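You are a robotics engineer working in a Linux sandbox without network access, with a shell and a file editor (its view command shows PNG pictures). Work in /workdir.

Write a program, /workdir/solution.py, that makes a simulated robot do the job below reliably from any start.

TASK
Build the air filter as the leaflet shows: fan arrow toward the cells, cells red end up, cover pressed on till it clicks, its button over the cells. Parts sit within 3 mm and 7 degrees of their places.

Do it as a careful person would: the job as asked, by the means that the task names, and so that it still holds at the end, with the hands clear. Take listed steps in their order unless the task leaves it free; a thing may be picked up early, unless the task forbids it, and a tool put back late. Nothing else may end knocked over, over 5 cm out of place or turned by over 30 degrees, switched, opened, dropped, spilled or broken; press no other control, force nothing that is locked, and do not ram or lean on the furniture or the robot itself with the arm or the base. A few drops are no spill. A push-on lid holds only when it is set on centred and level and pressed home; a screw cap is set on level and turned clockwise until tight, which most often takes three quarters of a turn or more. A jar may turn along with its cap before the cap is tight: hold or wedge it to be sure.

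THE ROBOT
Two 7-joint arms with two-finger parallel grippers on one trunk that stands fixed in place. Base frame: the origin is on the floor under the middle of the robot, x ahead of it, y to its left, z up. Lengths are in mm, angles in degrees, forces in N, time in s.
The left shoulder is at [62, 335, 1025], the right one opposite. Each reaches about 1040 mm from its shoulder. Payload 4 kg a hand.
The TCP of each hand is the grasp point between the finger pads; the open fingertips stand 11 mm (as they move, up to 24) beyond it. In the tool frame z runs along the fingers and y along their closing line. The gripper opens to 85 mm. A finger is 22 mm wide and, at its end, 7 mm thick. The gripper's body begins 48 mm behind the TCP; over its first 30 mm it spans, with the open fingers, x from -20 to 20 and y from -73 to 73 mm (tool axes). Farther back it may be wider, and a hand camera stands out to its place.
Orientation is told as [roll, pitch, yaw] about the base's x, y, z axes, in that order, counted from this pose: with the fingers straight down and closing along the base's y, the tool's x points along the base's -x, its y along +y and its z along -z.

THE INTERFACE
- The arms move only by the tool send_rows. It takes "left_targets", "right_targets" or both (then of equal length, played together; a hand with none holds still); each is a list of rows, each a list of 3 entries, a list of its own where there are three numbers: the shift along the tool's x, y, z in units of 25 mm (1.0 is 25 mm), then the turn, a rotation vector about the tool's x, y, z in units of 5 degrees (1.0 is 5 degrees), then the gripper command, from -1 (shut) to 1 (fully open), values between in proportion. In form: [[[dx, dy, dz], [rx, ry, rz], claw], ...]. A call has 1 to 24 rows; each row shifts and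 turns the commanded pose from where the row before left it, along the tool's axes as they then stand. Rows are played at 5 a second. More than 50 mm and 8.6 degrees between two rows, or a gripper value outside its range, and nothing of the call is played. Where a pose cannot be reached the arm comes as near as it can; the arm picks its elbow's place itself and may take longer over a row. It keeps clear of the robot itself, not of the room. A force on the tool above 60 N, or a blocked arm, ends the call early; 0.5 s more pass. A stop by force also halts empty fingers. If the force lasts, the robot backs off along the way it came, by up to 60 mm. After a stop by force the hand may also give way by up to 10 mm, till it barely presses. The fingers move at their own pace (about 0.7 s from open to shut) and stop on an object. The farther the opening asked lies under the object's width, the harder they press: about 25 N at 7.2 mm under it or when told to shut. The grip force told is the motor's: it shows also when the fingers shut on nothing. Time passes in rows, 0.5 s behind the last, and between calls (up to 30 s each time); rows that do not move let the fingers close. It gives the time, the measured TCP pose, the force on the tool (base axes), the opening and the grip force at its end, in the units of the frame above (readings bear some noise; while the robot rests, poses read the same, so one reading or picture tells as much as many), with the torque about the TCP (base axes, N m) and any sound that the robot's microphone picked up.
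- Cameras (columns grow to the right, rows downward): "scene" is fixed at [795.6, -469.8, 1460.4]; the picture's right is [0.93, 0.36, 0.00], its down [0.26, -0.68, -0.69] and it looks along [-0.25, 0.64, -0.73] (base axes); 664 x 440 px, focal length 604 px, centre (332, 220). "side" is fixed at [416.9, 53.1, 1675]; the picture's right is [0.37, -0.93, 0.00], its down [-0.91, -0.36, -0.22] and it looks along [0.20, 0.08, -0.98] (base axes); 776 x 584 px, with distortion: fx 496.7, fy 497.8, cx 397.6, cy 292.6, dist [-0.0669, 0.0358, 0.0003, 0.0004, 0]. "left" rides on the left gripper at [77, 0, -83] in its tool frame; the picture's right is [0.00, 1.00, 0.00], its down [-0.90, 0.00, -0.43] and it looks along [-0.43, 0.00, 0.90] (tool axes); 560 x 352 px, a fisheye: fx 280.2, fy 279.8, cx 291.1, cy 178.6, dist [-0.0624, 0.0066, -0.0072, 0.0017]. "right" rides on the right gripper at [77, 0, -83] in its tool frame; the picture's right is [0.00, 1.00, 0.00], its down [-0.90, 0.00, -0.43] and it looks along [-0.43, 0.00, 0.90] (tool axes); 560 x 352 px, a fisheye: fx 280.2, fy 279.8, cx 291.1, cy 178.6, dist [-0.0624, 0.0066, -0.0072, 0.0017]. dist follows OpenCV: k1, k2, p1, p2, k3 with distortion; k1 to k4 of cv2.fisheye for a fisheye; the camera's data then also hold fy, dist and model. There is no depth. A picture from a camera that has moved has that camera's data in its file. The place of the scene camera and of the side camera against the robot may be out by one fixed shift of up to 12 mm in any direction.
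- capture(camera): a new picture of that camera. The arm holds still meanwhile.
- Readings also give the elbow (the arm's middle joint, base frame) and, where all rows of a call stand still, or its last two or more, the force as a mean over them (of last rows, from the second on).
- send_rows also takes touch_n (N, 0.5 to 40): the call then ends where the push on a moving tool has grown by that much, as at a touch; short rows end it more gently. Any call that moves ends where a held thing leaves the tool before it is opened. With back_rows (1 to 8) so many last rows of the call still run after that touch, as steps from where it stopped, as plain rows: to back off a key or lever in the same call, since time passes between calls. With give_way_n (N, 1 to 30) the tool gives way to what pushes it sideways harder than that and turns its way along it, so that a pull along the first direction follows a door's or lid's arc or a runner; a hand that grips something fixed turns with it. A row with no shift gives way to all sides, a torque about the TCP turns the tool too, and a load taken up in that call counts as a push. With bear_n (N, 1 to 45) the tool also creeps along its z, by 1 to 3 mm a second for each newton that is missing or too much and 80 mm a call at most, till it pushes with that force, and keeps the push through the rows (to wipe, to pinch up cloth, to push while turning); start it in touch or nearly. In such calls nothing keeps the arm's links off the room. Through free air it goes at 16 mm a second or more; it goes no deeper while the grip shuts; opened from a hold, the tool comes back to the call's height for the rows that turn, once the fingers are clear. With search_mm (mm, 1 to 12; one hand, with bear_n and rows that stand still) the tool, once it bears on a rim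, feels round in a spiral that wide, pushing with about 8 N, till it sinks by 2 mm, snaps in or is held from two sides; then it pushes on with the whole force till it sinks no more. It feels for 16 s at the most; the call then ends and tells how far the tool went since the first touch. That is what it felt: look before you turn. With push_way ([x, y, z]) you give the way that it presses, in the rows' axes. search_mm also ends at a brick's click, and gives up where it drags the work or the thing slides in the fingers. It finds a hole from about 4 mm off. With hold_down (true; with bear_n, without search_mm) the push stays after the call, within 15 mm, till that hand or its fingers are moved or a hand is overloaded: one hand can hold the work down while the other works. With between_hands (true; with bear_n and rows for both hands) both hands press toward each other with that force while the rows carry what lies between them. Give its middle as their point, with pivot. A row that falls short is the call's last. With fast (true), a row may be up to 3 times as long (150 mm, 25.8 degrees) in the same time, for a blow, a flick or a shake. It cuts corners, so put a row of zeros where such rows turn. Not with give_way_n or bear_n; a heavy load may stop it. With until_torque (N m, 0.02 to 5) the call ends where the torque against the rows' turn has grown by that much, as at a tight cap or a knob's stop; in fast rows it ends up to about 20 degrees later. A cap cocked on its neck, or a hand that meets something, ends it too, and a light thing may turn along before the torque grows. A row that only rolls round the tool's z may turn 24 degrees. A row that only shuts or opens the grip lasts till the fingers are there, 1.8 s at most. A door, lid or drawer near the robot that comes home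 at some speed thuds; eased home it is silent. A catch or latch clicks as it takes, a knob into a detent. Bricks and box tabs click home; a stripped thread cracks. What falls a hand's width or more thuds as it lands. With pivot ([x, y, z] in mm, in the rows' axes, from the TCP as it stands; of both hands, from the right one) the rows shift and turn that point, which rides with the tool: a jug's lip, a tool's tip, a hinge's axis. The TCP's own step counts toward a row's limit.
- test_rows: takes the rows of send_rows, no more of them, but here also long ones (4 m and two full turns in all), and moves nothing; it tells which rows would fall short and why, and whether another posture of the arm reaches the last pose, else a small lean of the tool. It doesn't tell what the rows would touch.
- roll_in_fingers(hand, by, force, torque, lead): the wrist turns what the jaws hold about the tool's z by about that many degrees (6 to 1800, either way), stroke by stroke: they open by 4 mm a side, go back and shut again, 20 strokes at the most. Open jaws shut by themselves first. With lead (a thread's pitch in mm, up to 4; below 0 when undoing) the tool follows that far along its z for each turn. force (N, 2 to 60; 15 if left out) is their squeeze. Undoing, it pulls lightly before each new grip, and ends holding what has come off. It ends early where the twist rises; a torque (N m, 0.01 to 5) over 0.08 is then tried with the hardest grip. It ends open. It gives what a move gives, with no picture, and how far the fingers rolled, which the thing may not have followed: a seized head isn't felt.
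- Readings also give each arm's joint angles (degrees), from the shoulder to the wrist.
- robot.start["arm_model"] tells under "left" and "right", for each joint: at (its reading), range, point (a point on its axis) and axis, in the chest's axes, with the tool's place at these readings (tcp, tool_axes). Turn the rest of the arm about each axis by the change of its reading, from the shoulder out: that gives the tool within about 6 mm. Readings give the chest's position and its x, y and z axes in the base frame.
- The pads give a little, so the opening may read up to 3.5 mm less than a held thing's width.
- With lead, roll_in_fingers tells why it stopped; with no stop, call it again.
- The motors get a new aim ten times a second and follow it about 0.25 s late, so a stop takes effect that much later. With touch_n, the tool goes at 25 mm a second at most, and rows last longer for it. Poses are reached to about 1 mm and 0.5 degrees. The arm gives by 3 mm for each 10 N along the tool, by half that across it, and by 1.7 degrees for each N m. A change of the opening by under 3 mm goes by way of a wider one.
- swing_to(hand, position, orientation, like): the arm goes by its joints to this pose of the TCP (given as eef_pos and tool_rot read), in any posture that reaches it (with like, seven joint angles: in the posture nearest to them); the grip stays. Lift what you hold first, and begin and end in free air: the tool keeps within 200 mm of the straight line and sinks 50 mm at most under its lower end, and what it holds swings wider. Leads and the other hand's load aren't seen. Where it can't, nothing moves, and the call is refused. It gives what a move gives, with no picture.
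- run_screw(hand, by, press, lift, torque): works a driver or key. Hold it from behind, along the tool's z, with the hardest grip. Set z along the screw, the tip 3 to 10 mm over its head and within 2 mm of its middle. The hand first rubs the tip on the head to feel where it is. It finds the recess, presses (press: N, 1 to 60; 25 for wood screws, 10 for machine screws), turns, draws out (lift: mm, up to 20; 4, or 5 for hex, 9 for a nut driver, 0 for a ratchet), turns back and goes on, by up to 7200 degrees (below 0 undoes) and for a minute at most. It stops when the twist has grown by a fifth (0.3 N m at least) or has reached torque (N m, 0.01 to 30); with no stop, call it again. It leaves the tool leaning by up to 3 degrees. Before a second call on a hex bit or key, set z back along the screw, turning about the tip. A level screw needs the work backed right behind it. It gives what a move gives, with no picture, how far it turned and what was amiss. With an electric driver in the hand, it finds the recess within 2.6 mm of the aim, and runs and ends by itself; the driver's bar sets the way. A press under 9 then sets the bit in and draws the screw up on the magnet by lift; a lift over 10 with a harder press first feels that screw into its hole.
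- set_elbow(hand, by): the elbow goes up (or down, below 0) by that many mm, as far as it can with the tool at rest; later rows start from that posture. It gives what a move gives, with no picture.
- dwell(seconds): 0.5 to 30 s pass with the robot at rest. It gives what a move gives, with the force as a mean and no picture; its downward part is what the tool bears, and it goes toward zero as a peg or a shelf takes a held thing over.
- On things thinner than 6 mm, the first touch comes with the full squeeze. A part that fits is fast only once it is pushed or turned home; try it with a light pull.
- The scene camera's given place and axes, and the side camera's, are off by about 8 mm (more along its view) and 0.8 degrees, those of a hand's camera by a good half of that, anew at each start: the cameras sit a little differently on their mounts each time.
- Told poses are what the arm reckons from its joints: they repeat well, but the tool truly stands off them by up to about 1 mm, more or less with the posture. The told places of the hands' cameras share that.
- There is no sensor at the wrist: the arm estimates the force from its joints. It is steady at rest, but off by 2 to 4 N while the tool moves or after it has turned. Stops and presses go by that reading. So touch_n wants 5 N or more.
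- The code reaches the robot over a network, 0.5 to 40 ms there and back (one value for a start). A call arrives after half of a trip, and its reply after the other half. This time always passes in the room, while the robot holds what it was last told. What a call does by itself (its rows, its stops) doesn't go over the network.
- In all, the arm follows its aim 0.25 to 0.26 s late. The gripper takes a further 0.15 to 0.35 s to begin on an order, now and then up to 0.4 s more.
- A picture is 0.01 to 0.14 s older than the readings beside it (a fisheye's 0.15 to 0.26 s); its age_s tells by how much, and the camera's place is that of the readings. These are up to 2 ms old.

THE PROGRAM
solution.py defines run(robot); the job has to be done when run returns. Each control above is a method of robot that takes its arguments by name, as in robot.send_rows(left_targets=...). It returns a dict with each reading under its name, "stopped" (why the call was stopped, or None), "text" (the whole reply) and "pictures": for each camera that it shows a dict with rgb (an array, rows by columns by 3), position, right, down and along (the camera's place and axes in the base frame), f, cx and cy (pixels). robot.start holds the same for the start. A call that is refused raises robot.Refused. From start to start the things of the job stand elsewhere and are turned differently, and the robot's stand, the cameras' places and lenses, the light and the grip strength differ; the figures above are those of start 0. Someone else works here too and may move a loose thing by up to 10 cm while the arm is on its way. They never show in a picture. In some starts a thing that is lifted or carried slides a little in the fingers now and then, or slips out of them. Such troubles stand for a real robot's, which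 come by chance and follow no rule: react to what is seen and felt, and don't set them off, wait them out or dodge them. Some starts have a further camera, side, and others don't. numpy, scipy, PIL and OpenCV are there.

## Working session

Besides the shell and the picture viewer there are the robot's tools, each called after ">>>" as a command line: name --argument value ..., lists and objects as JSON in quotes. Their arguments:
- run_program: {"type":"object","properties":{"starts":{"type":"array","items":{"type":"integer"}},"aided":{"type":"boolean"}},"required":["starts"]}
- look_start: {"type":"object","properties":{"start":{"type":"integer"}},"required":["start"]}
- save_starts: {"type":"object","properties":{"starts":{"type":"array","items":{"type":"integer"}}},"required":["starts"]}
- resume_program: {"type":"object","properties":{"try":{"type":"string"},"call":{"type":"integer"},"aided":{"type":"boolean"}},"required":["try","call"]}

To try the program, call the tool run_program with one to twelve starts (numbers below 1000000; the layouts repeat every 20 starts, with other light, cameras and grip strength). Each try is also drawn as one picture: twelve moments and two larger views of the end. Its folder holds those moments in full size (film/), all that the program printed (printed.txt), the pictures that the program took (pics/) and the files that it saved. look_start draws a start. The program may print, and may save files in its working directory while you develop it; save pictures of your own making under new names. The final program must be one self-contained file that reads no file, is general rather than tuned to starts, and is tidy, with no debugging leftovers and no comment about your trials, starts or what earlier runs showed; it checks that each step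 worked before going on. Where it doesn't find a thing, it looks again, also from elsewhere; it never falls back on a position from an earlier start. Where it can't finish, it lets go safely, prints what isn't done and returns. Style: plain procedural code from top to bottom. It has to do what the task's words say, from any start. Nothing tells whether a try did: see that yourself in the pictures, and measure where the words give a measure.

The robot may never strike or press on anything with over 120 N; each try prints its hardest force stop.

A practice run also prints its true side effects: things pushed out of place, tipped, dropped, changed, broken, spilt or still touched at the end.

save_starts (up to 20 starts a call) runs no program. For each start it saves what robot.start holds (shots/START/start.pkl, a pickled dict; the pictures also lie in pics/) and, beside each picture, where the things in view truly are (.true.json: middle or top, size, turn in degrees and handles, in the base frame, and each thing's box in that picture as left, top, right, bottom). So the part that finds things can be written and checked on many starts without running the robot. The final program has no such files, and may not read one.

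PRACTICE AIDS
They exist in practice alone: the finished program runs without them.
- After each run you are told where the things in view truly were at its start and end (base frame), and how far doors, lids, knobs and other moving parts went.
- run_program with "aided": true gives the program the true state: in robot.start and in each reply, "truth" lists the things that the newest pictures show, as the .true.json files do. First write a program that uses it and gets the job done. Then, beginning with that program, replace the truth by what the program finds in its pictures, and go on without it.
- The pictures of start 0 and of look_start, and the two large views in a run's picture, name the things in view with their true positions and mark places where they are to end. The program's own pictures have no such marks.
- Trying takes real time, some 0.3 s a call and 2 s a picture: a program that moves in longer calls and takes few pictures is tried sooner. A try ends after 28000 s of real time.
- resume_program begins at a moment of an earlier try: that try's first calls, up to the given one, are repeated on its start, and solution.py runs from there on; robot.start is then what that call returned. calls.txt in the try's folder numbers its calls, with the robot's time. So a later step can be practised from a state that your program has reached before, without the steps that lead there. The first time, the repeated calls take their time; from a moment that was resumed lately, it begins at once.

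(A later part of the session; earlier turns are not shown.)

View /workdir/v/h3015.png

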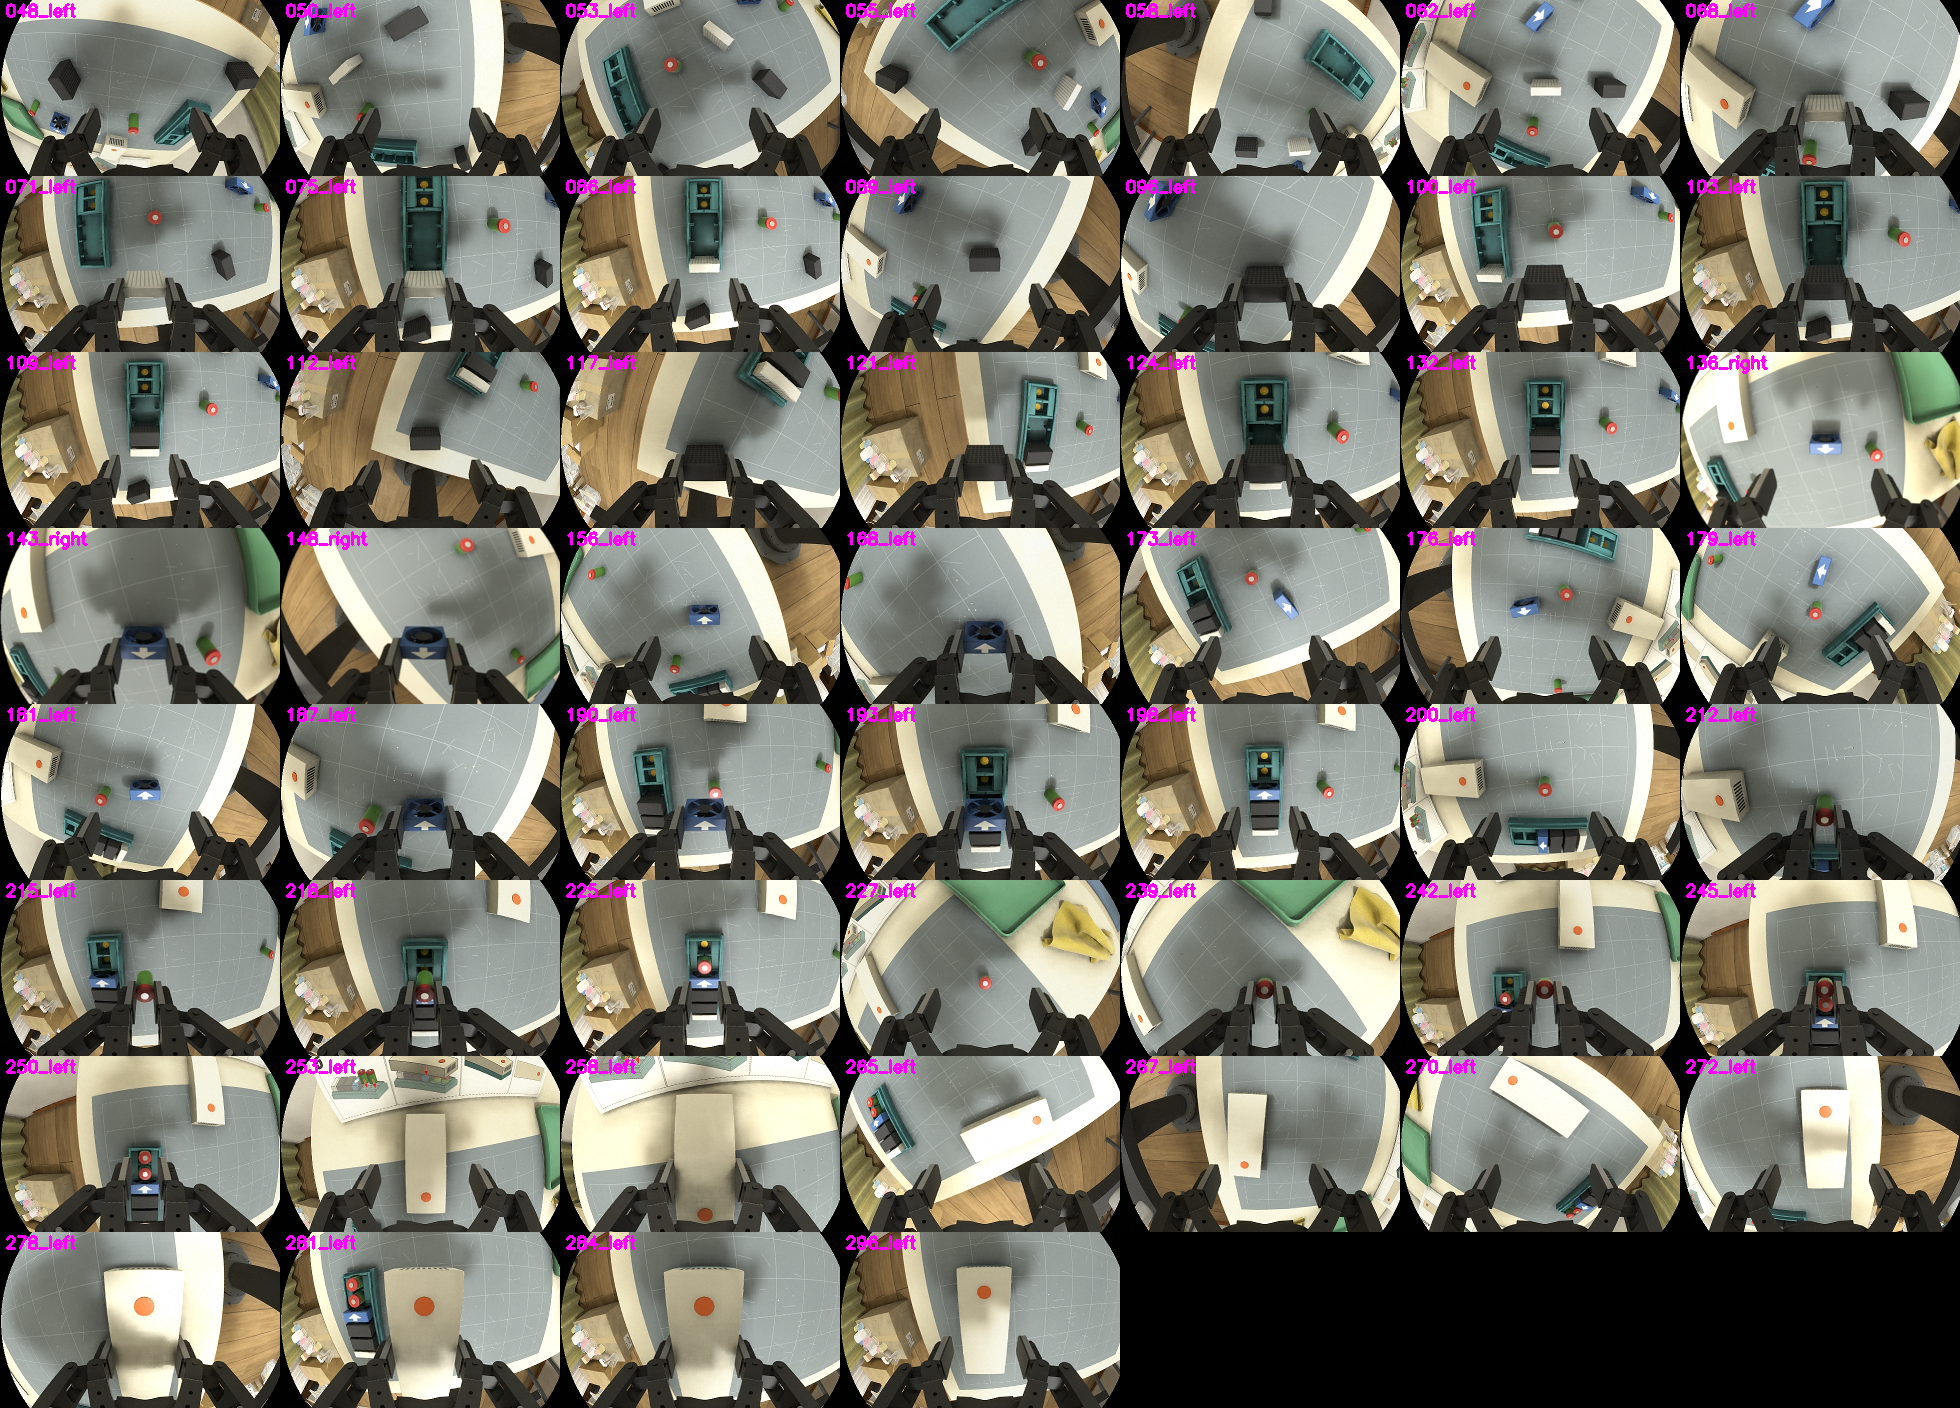

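View /workdir/v/h3013.png

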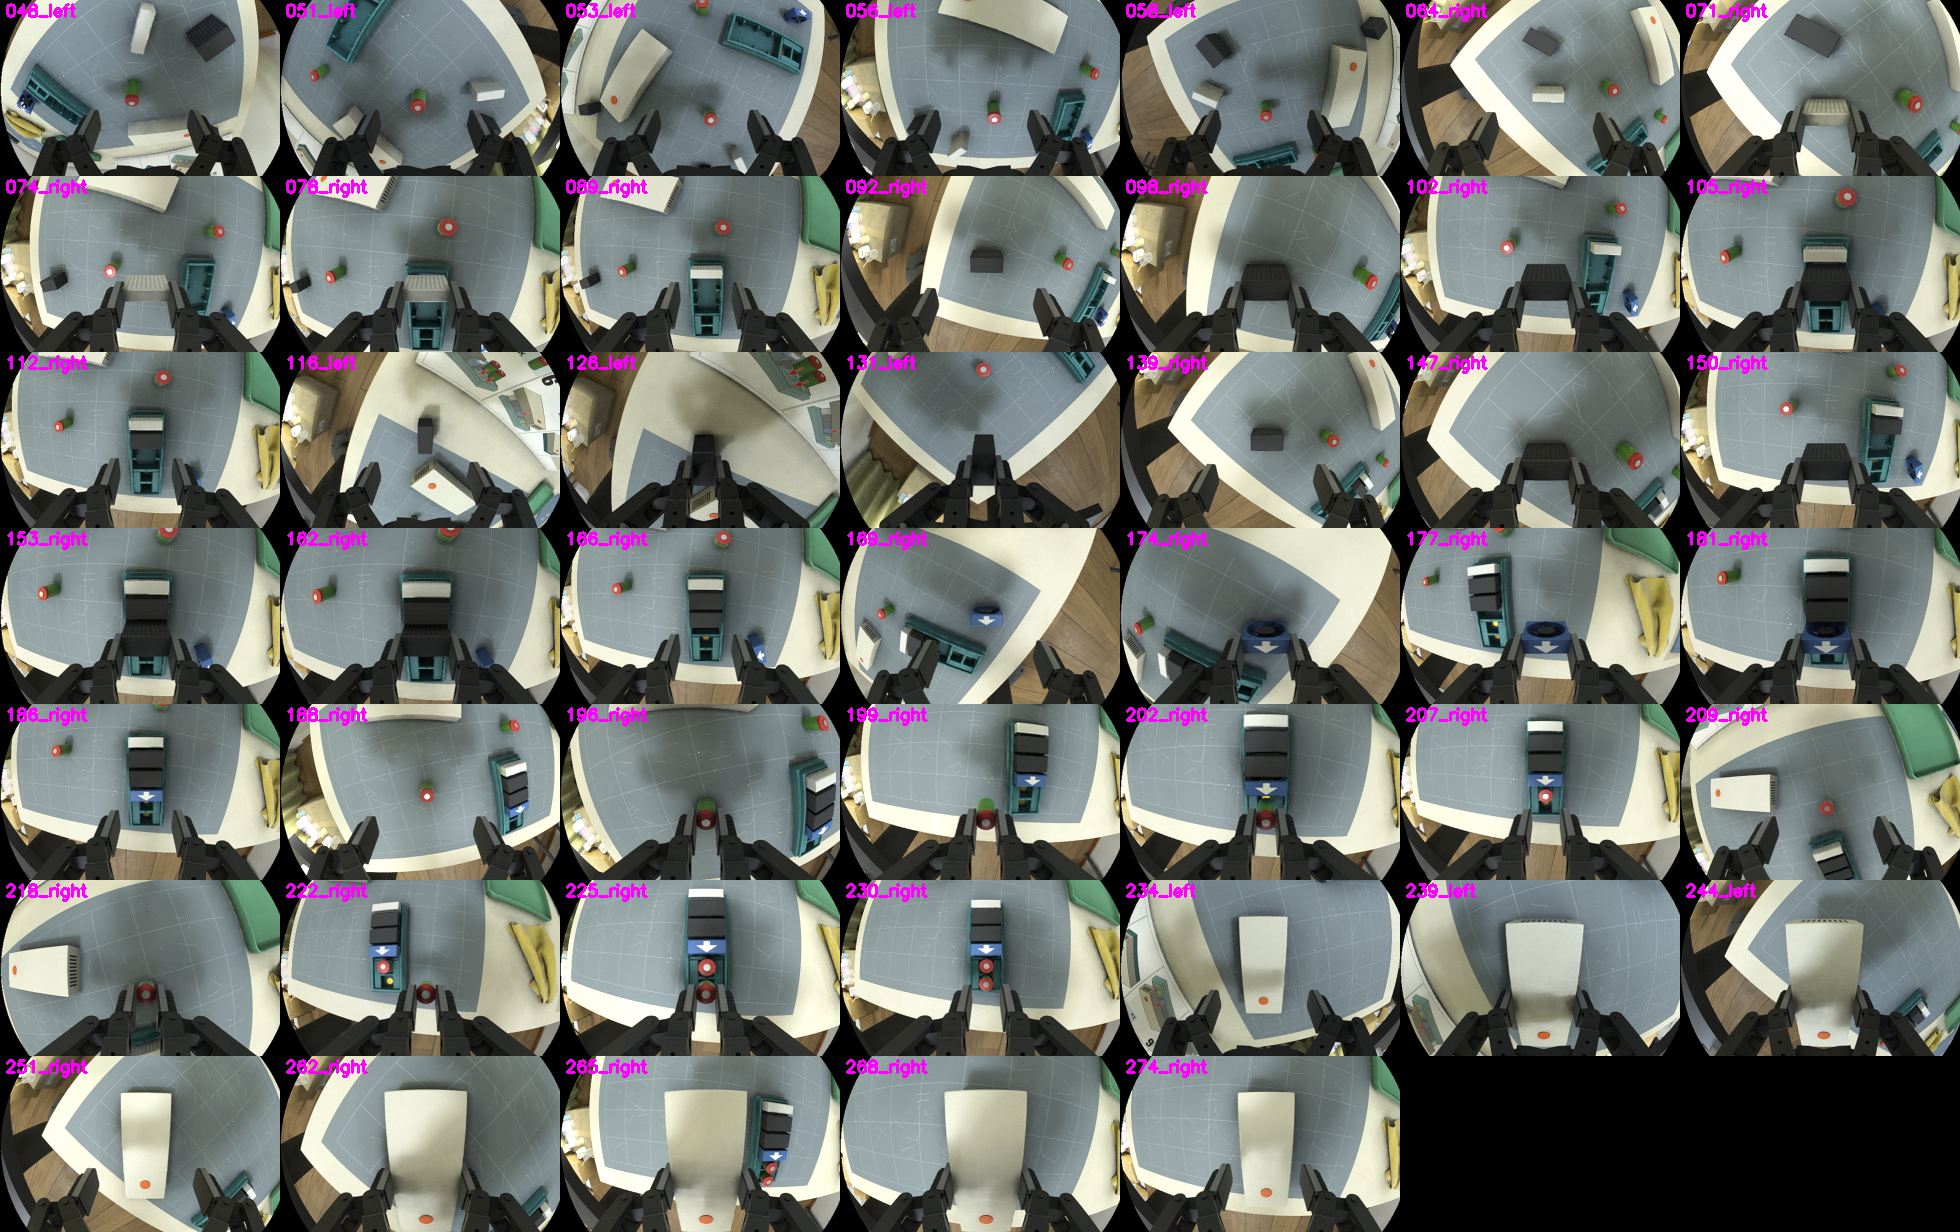

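View /workdir/v/h3011.png

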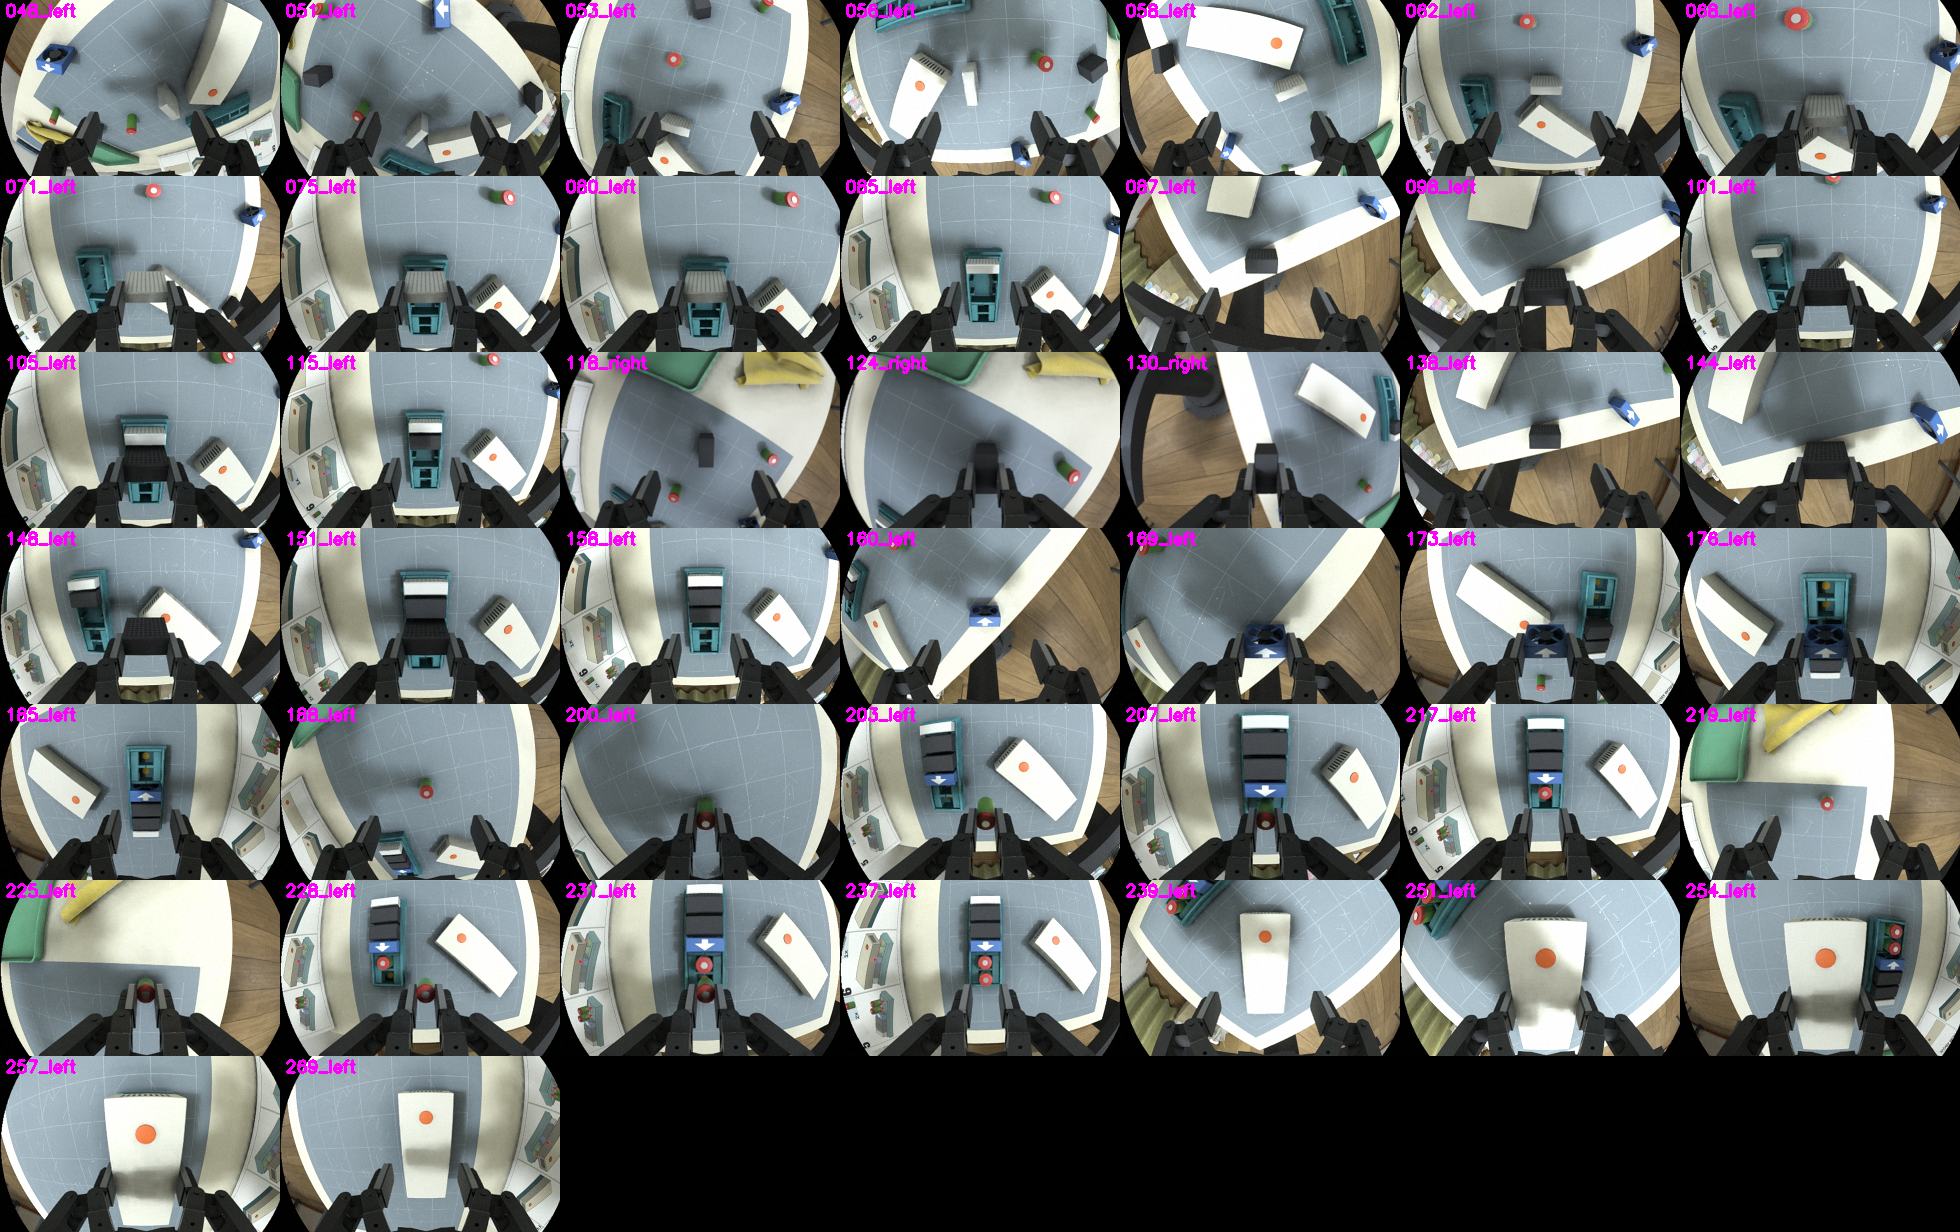

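View /workdir/v/h3017.png

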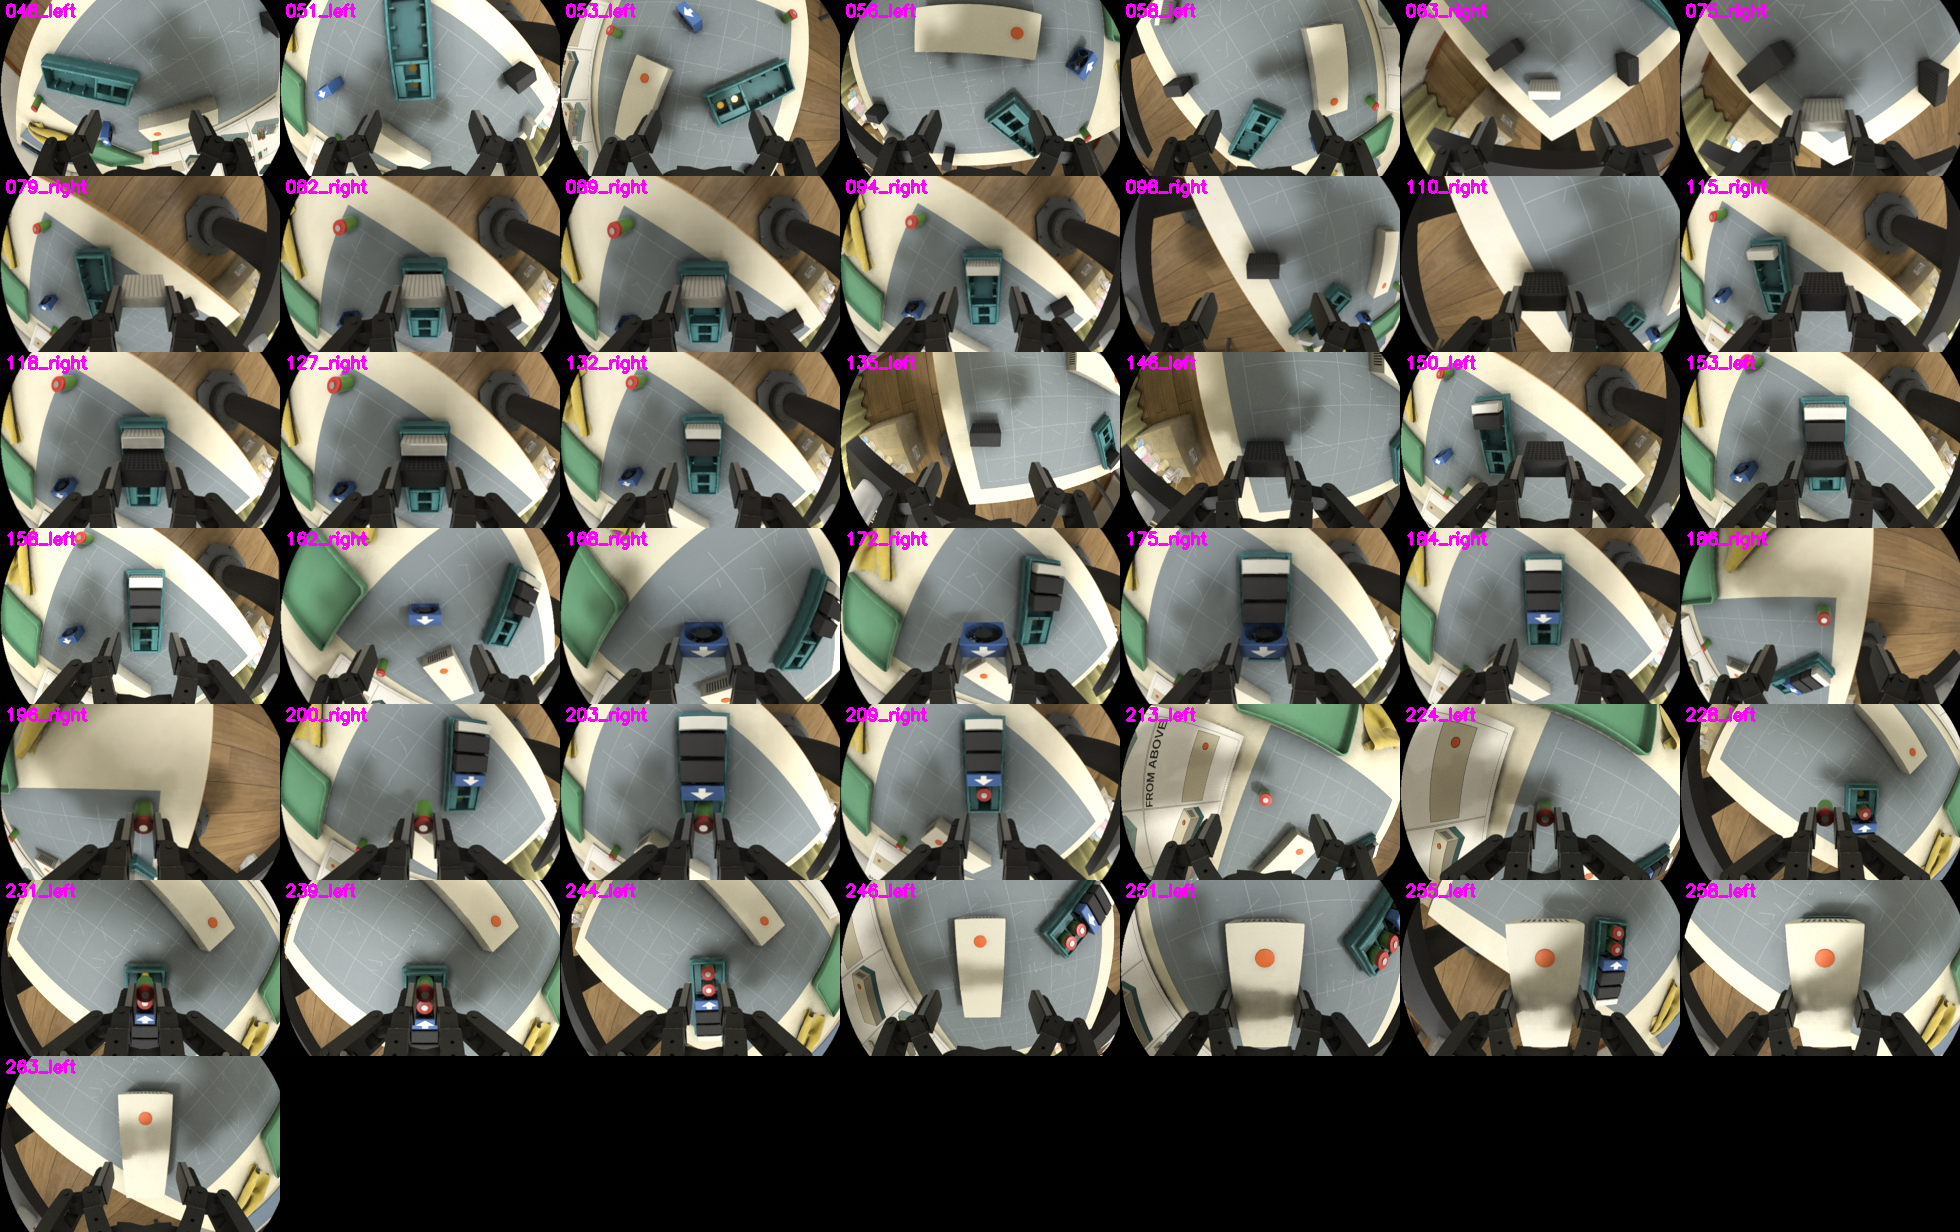

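View /workdir/v/h3010.png

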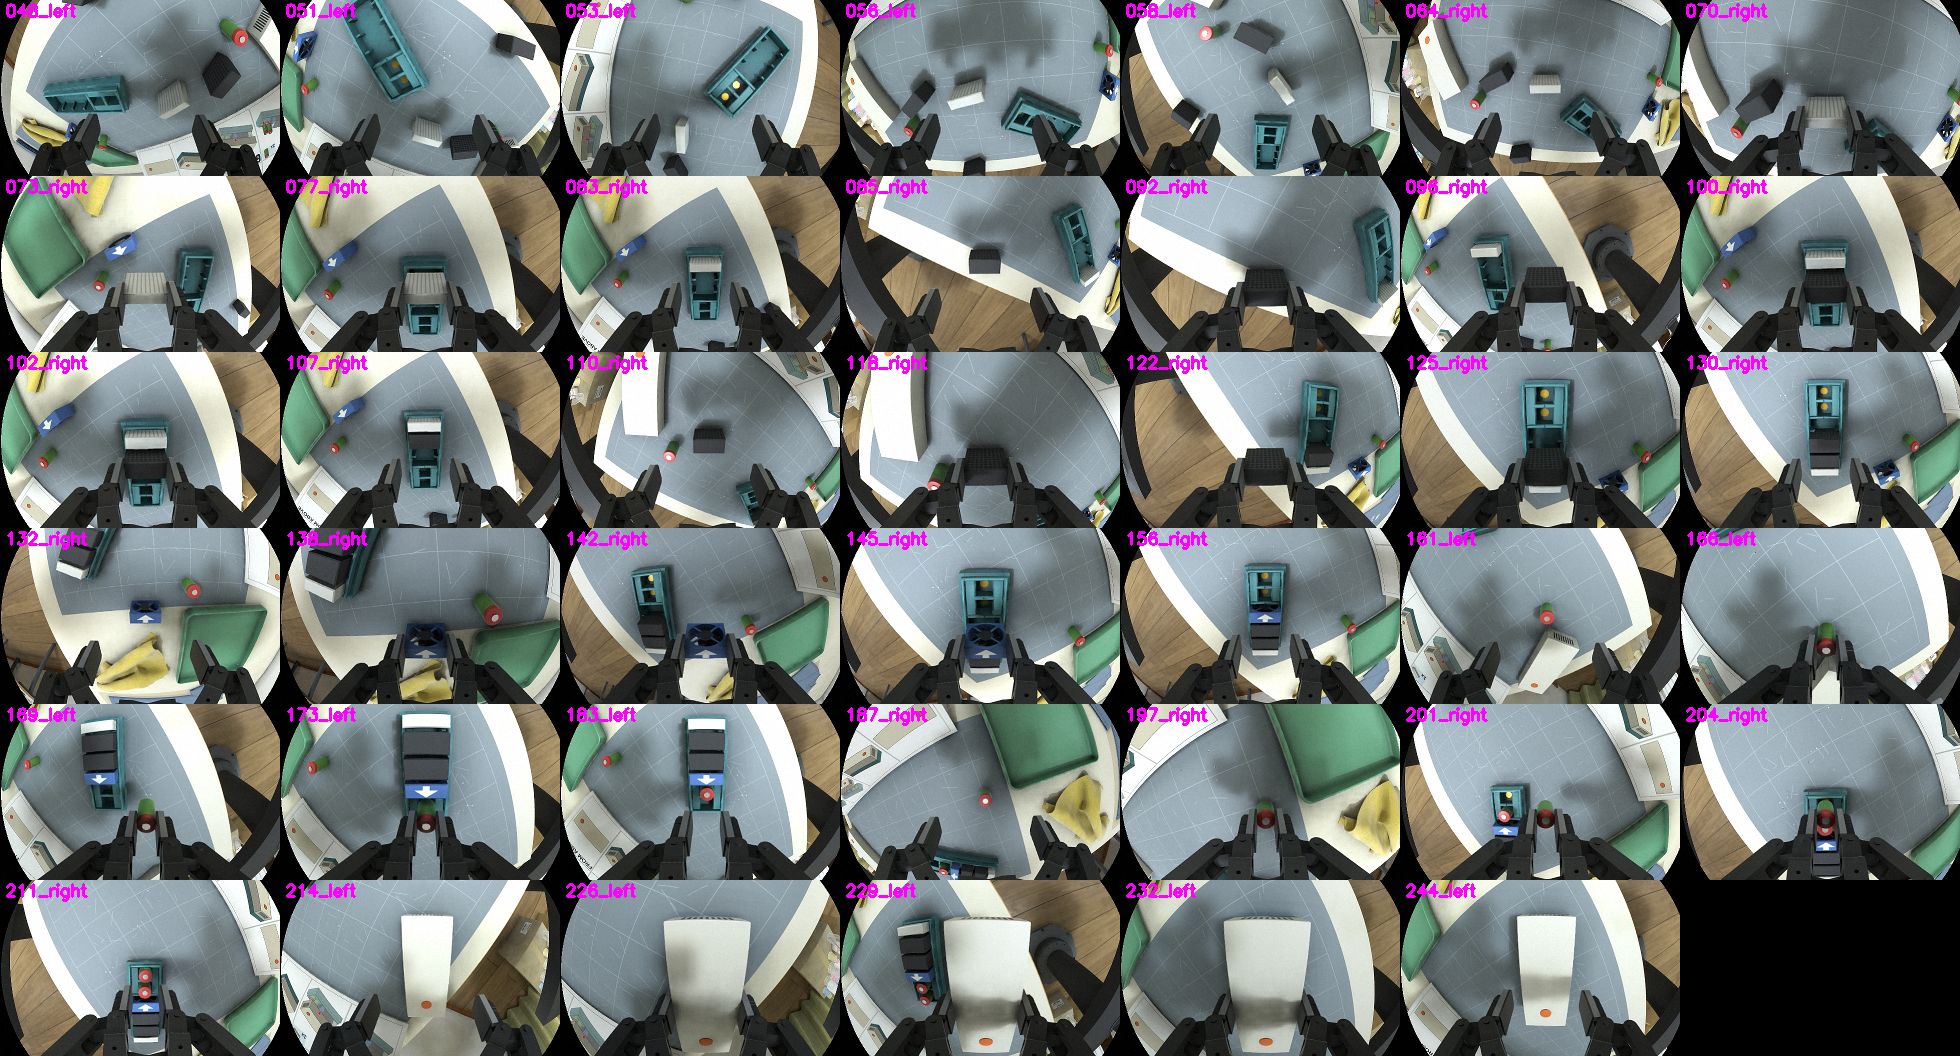

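View /workdir/v/h3012.png

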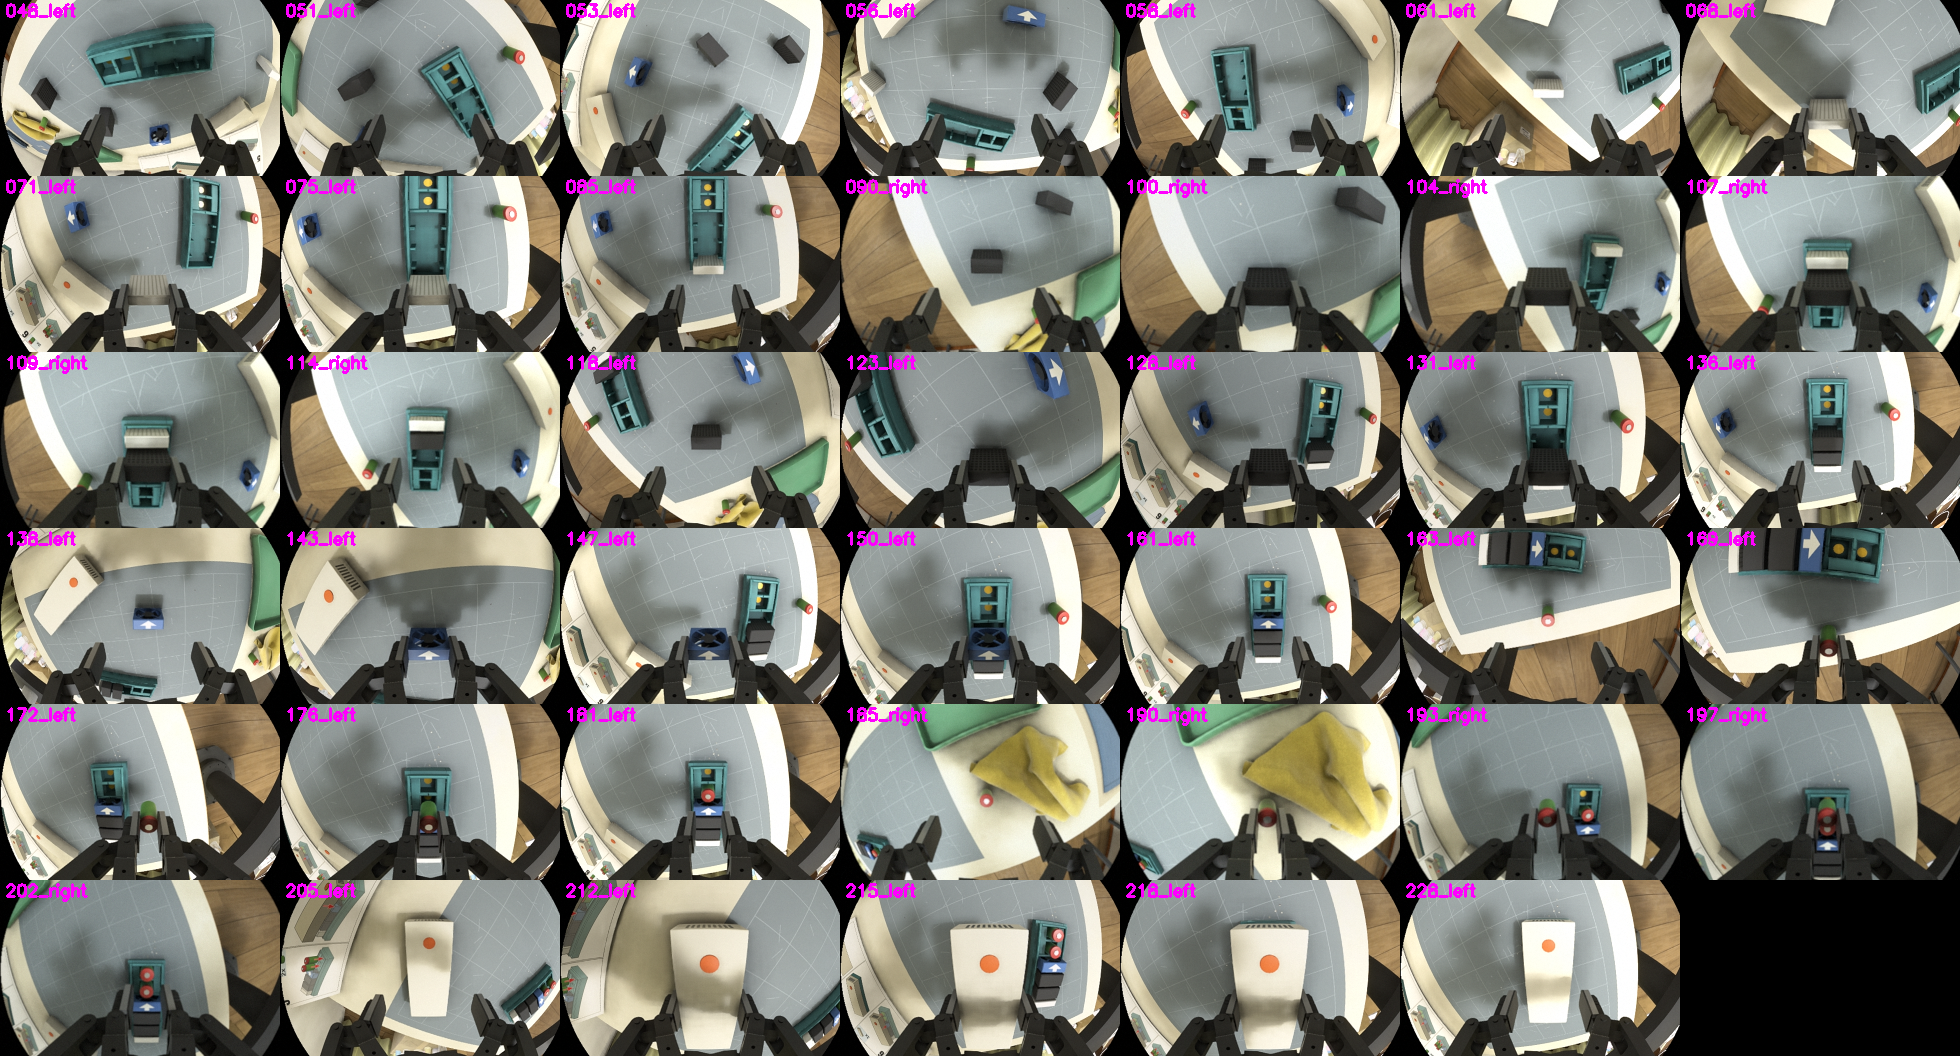

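View /workdir/v/h3014.png

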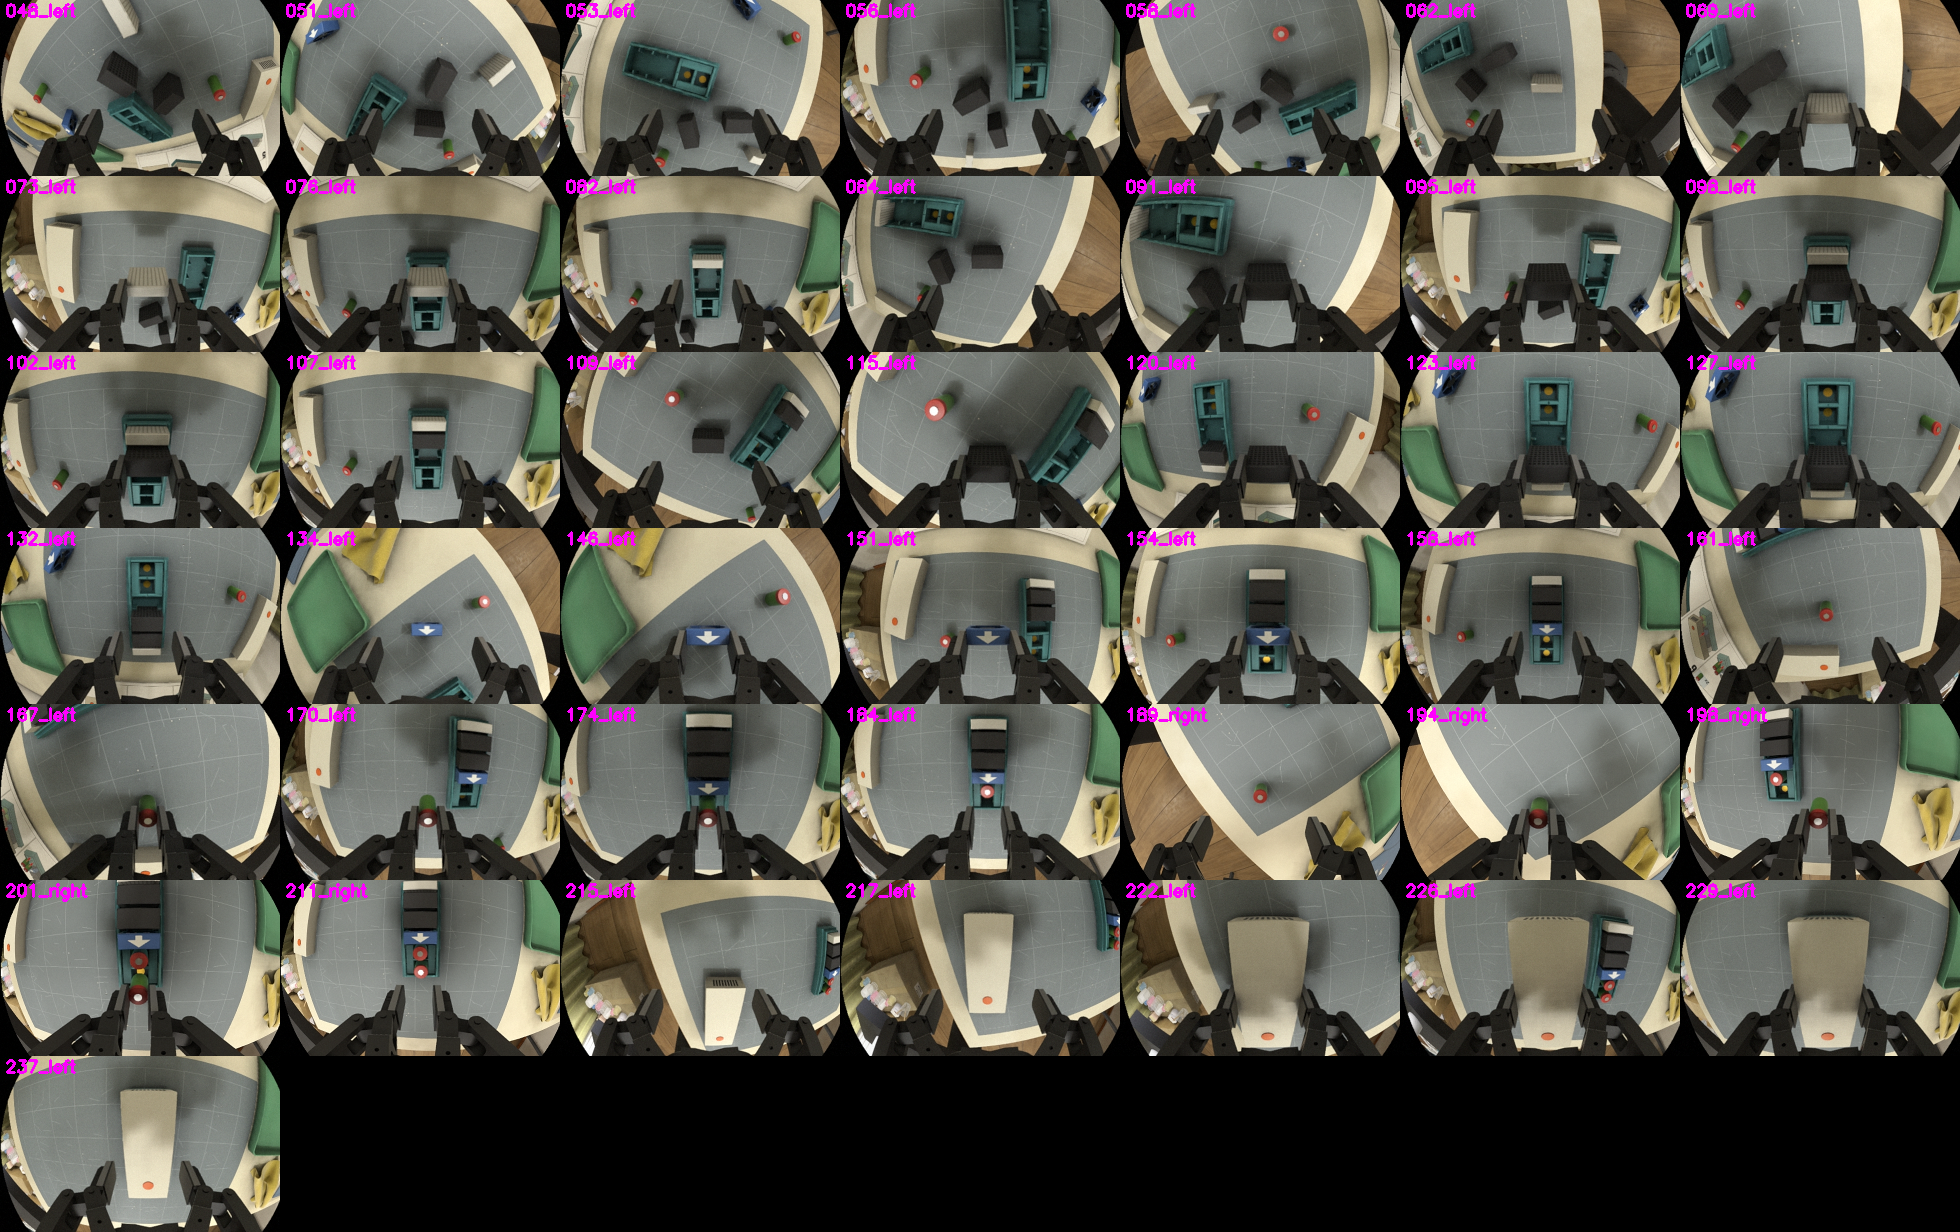

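View /workdir/v/h3019.png

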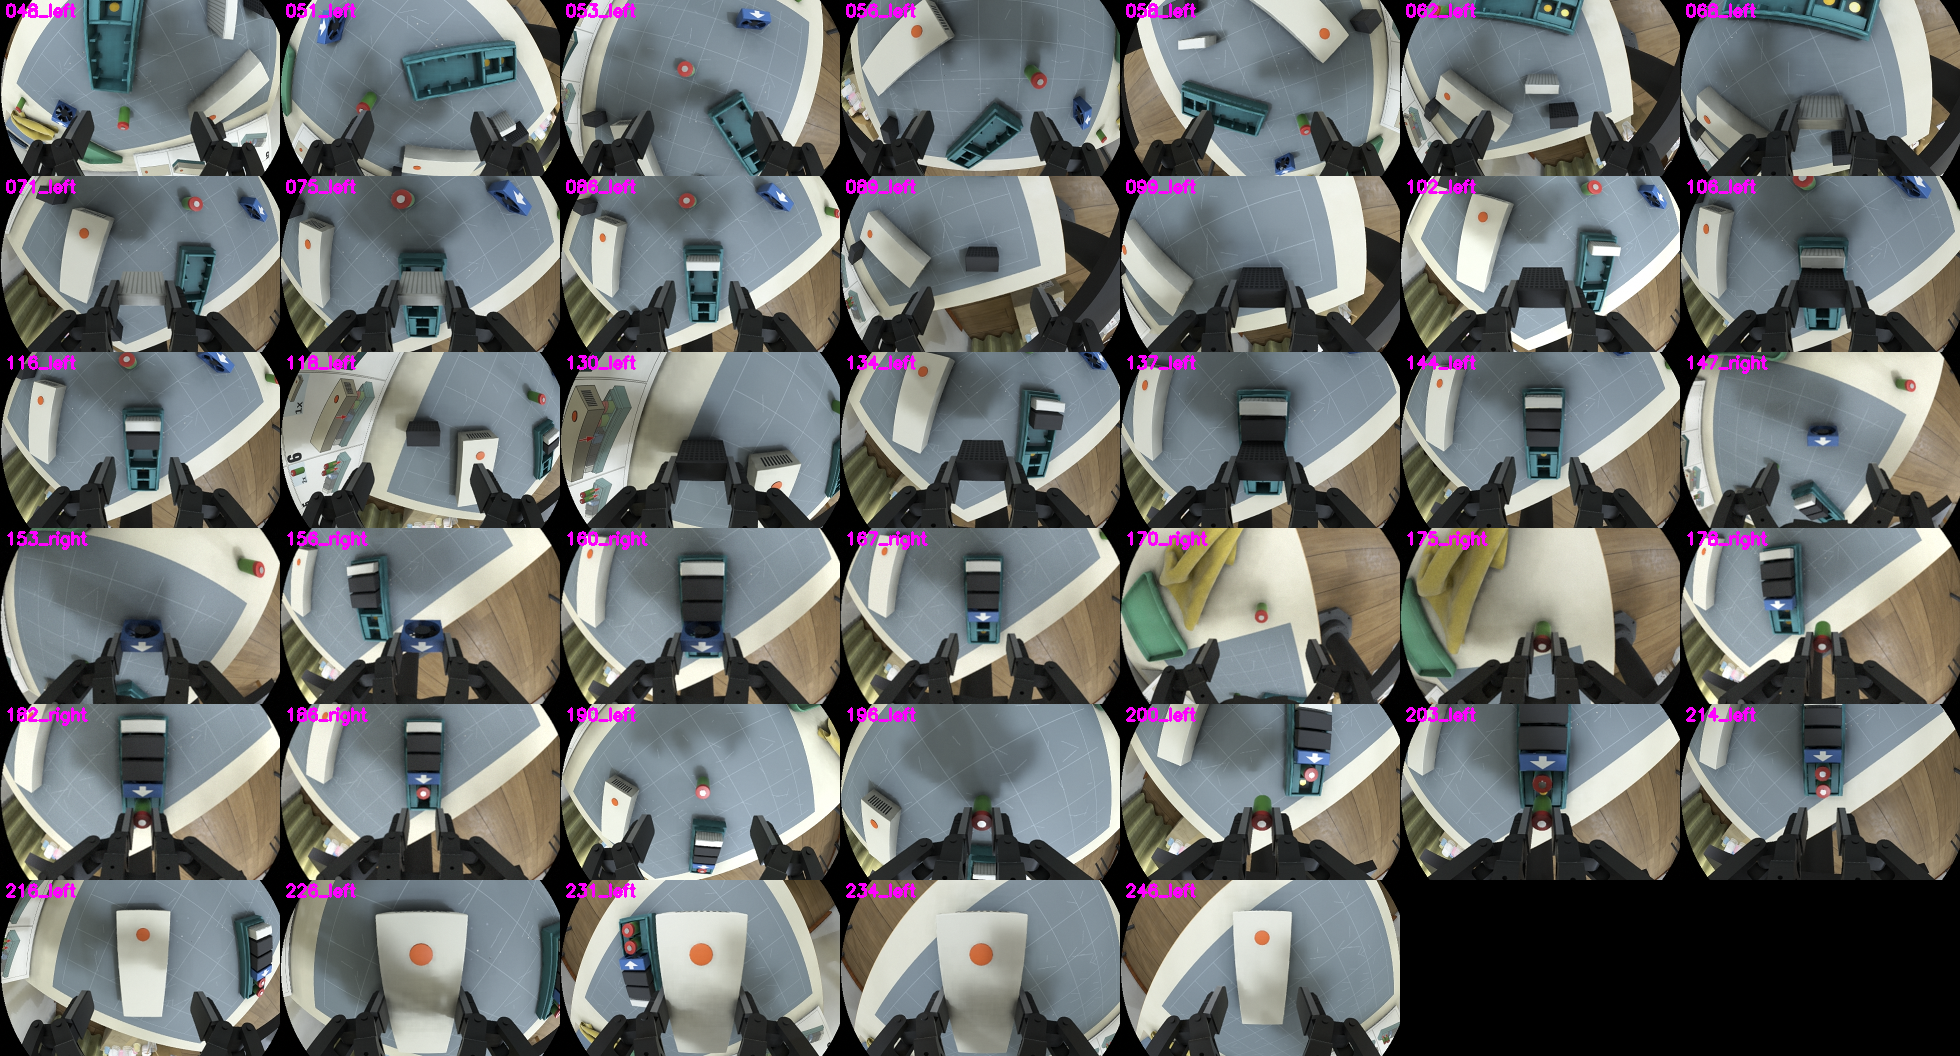

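```bash
cd /workdir && md5sum solution.py runs/030_start3019/solution.py && grep -nE "open\(|pickle|truth|imwrite|print\(" solution.py
```

```text
b69d6035a9e06ab43173327e1718129e  solution.py
b69d6035a9e06ab43173327e1718129e  runs/030_start3019/solution.py
1314:        print("The robot refused a move:", refusal)
1317:    print("Not fitted: " + ", ".join(missing) if missing else "The air filter is built.")
```

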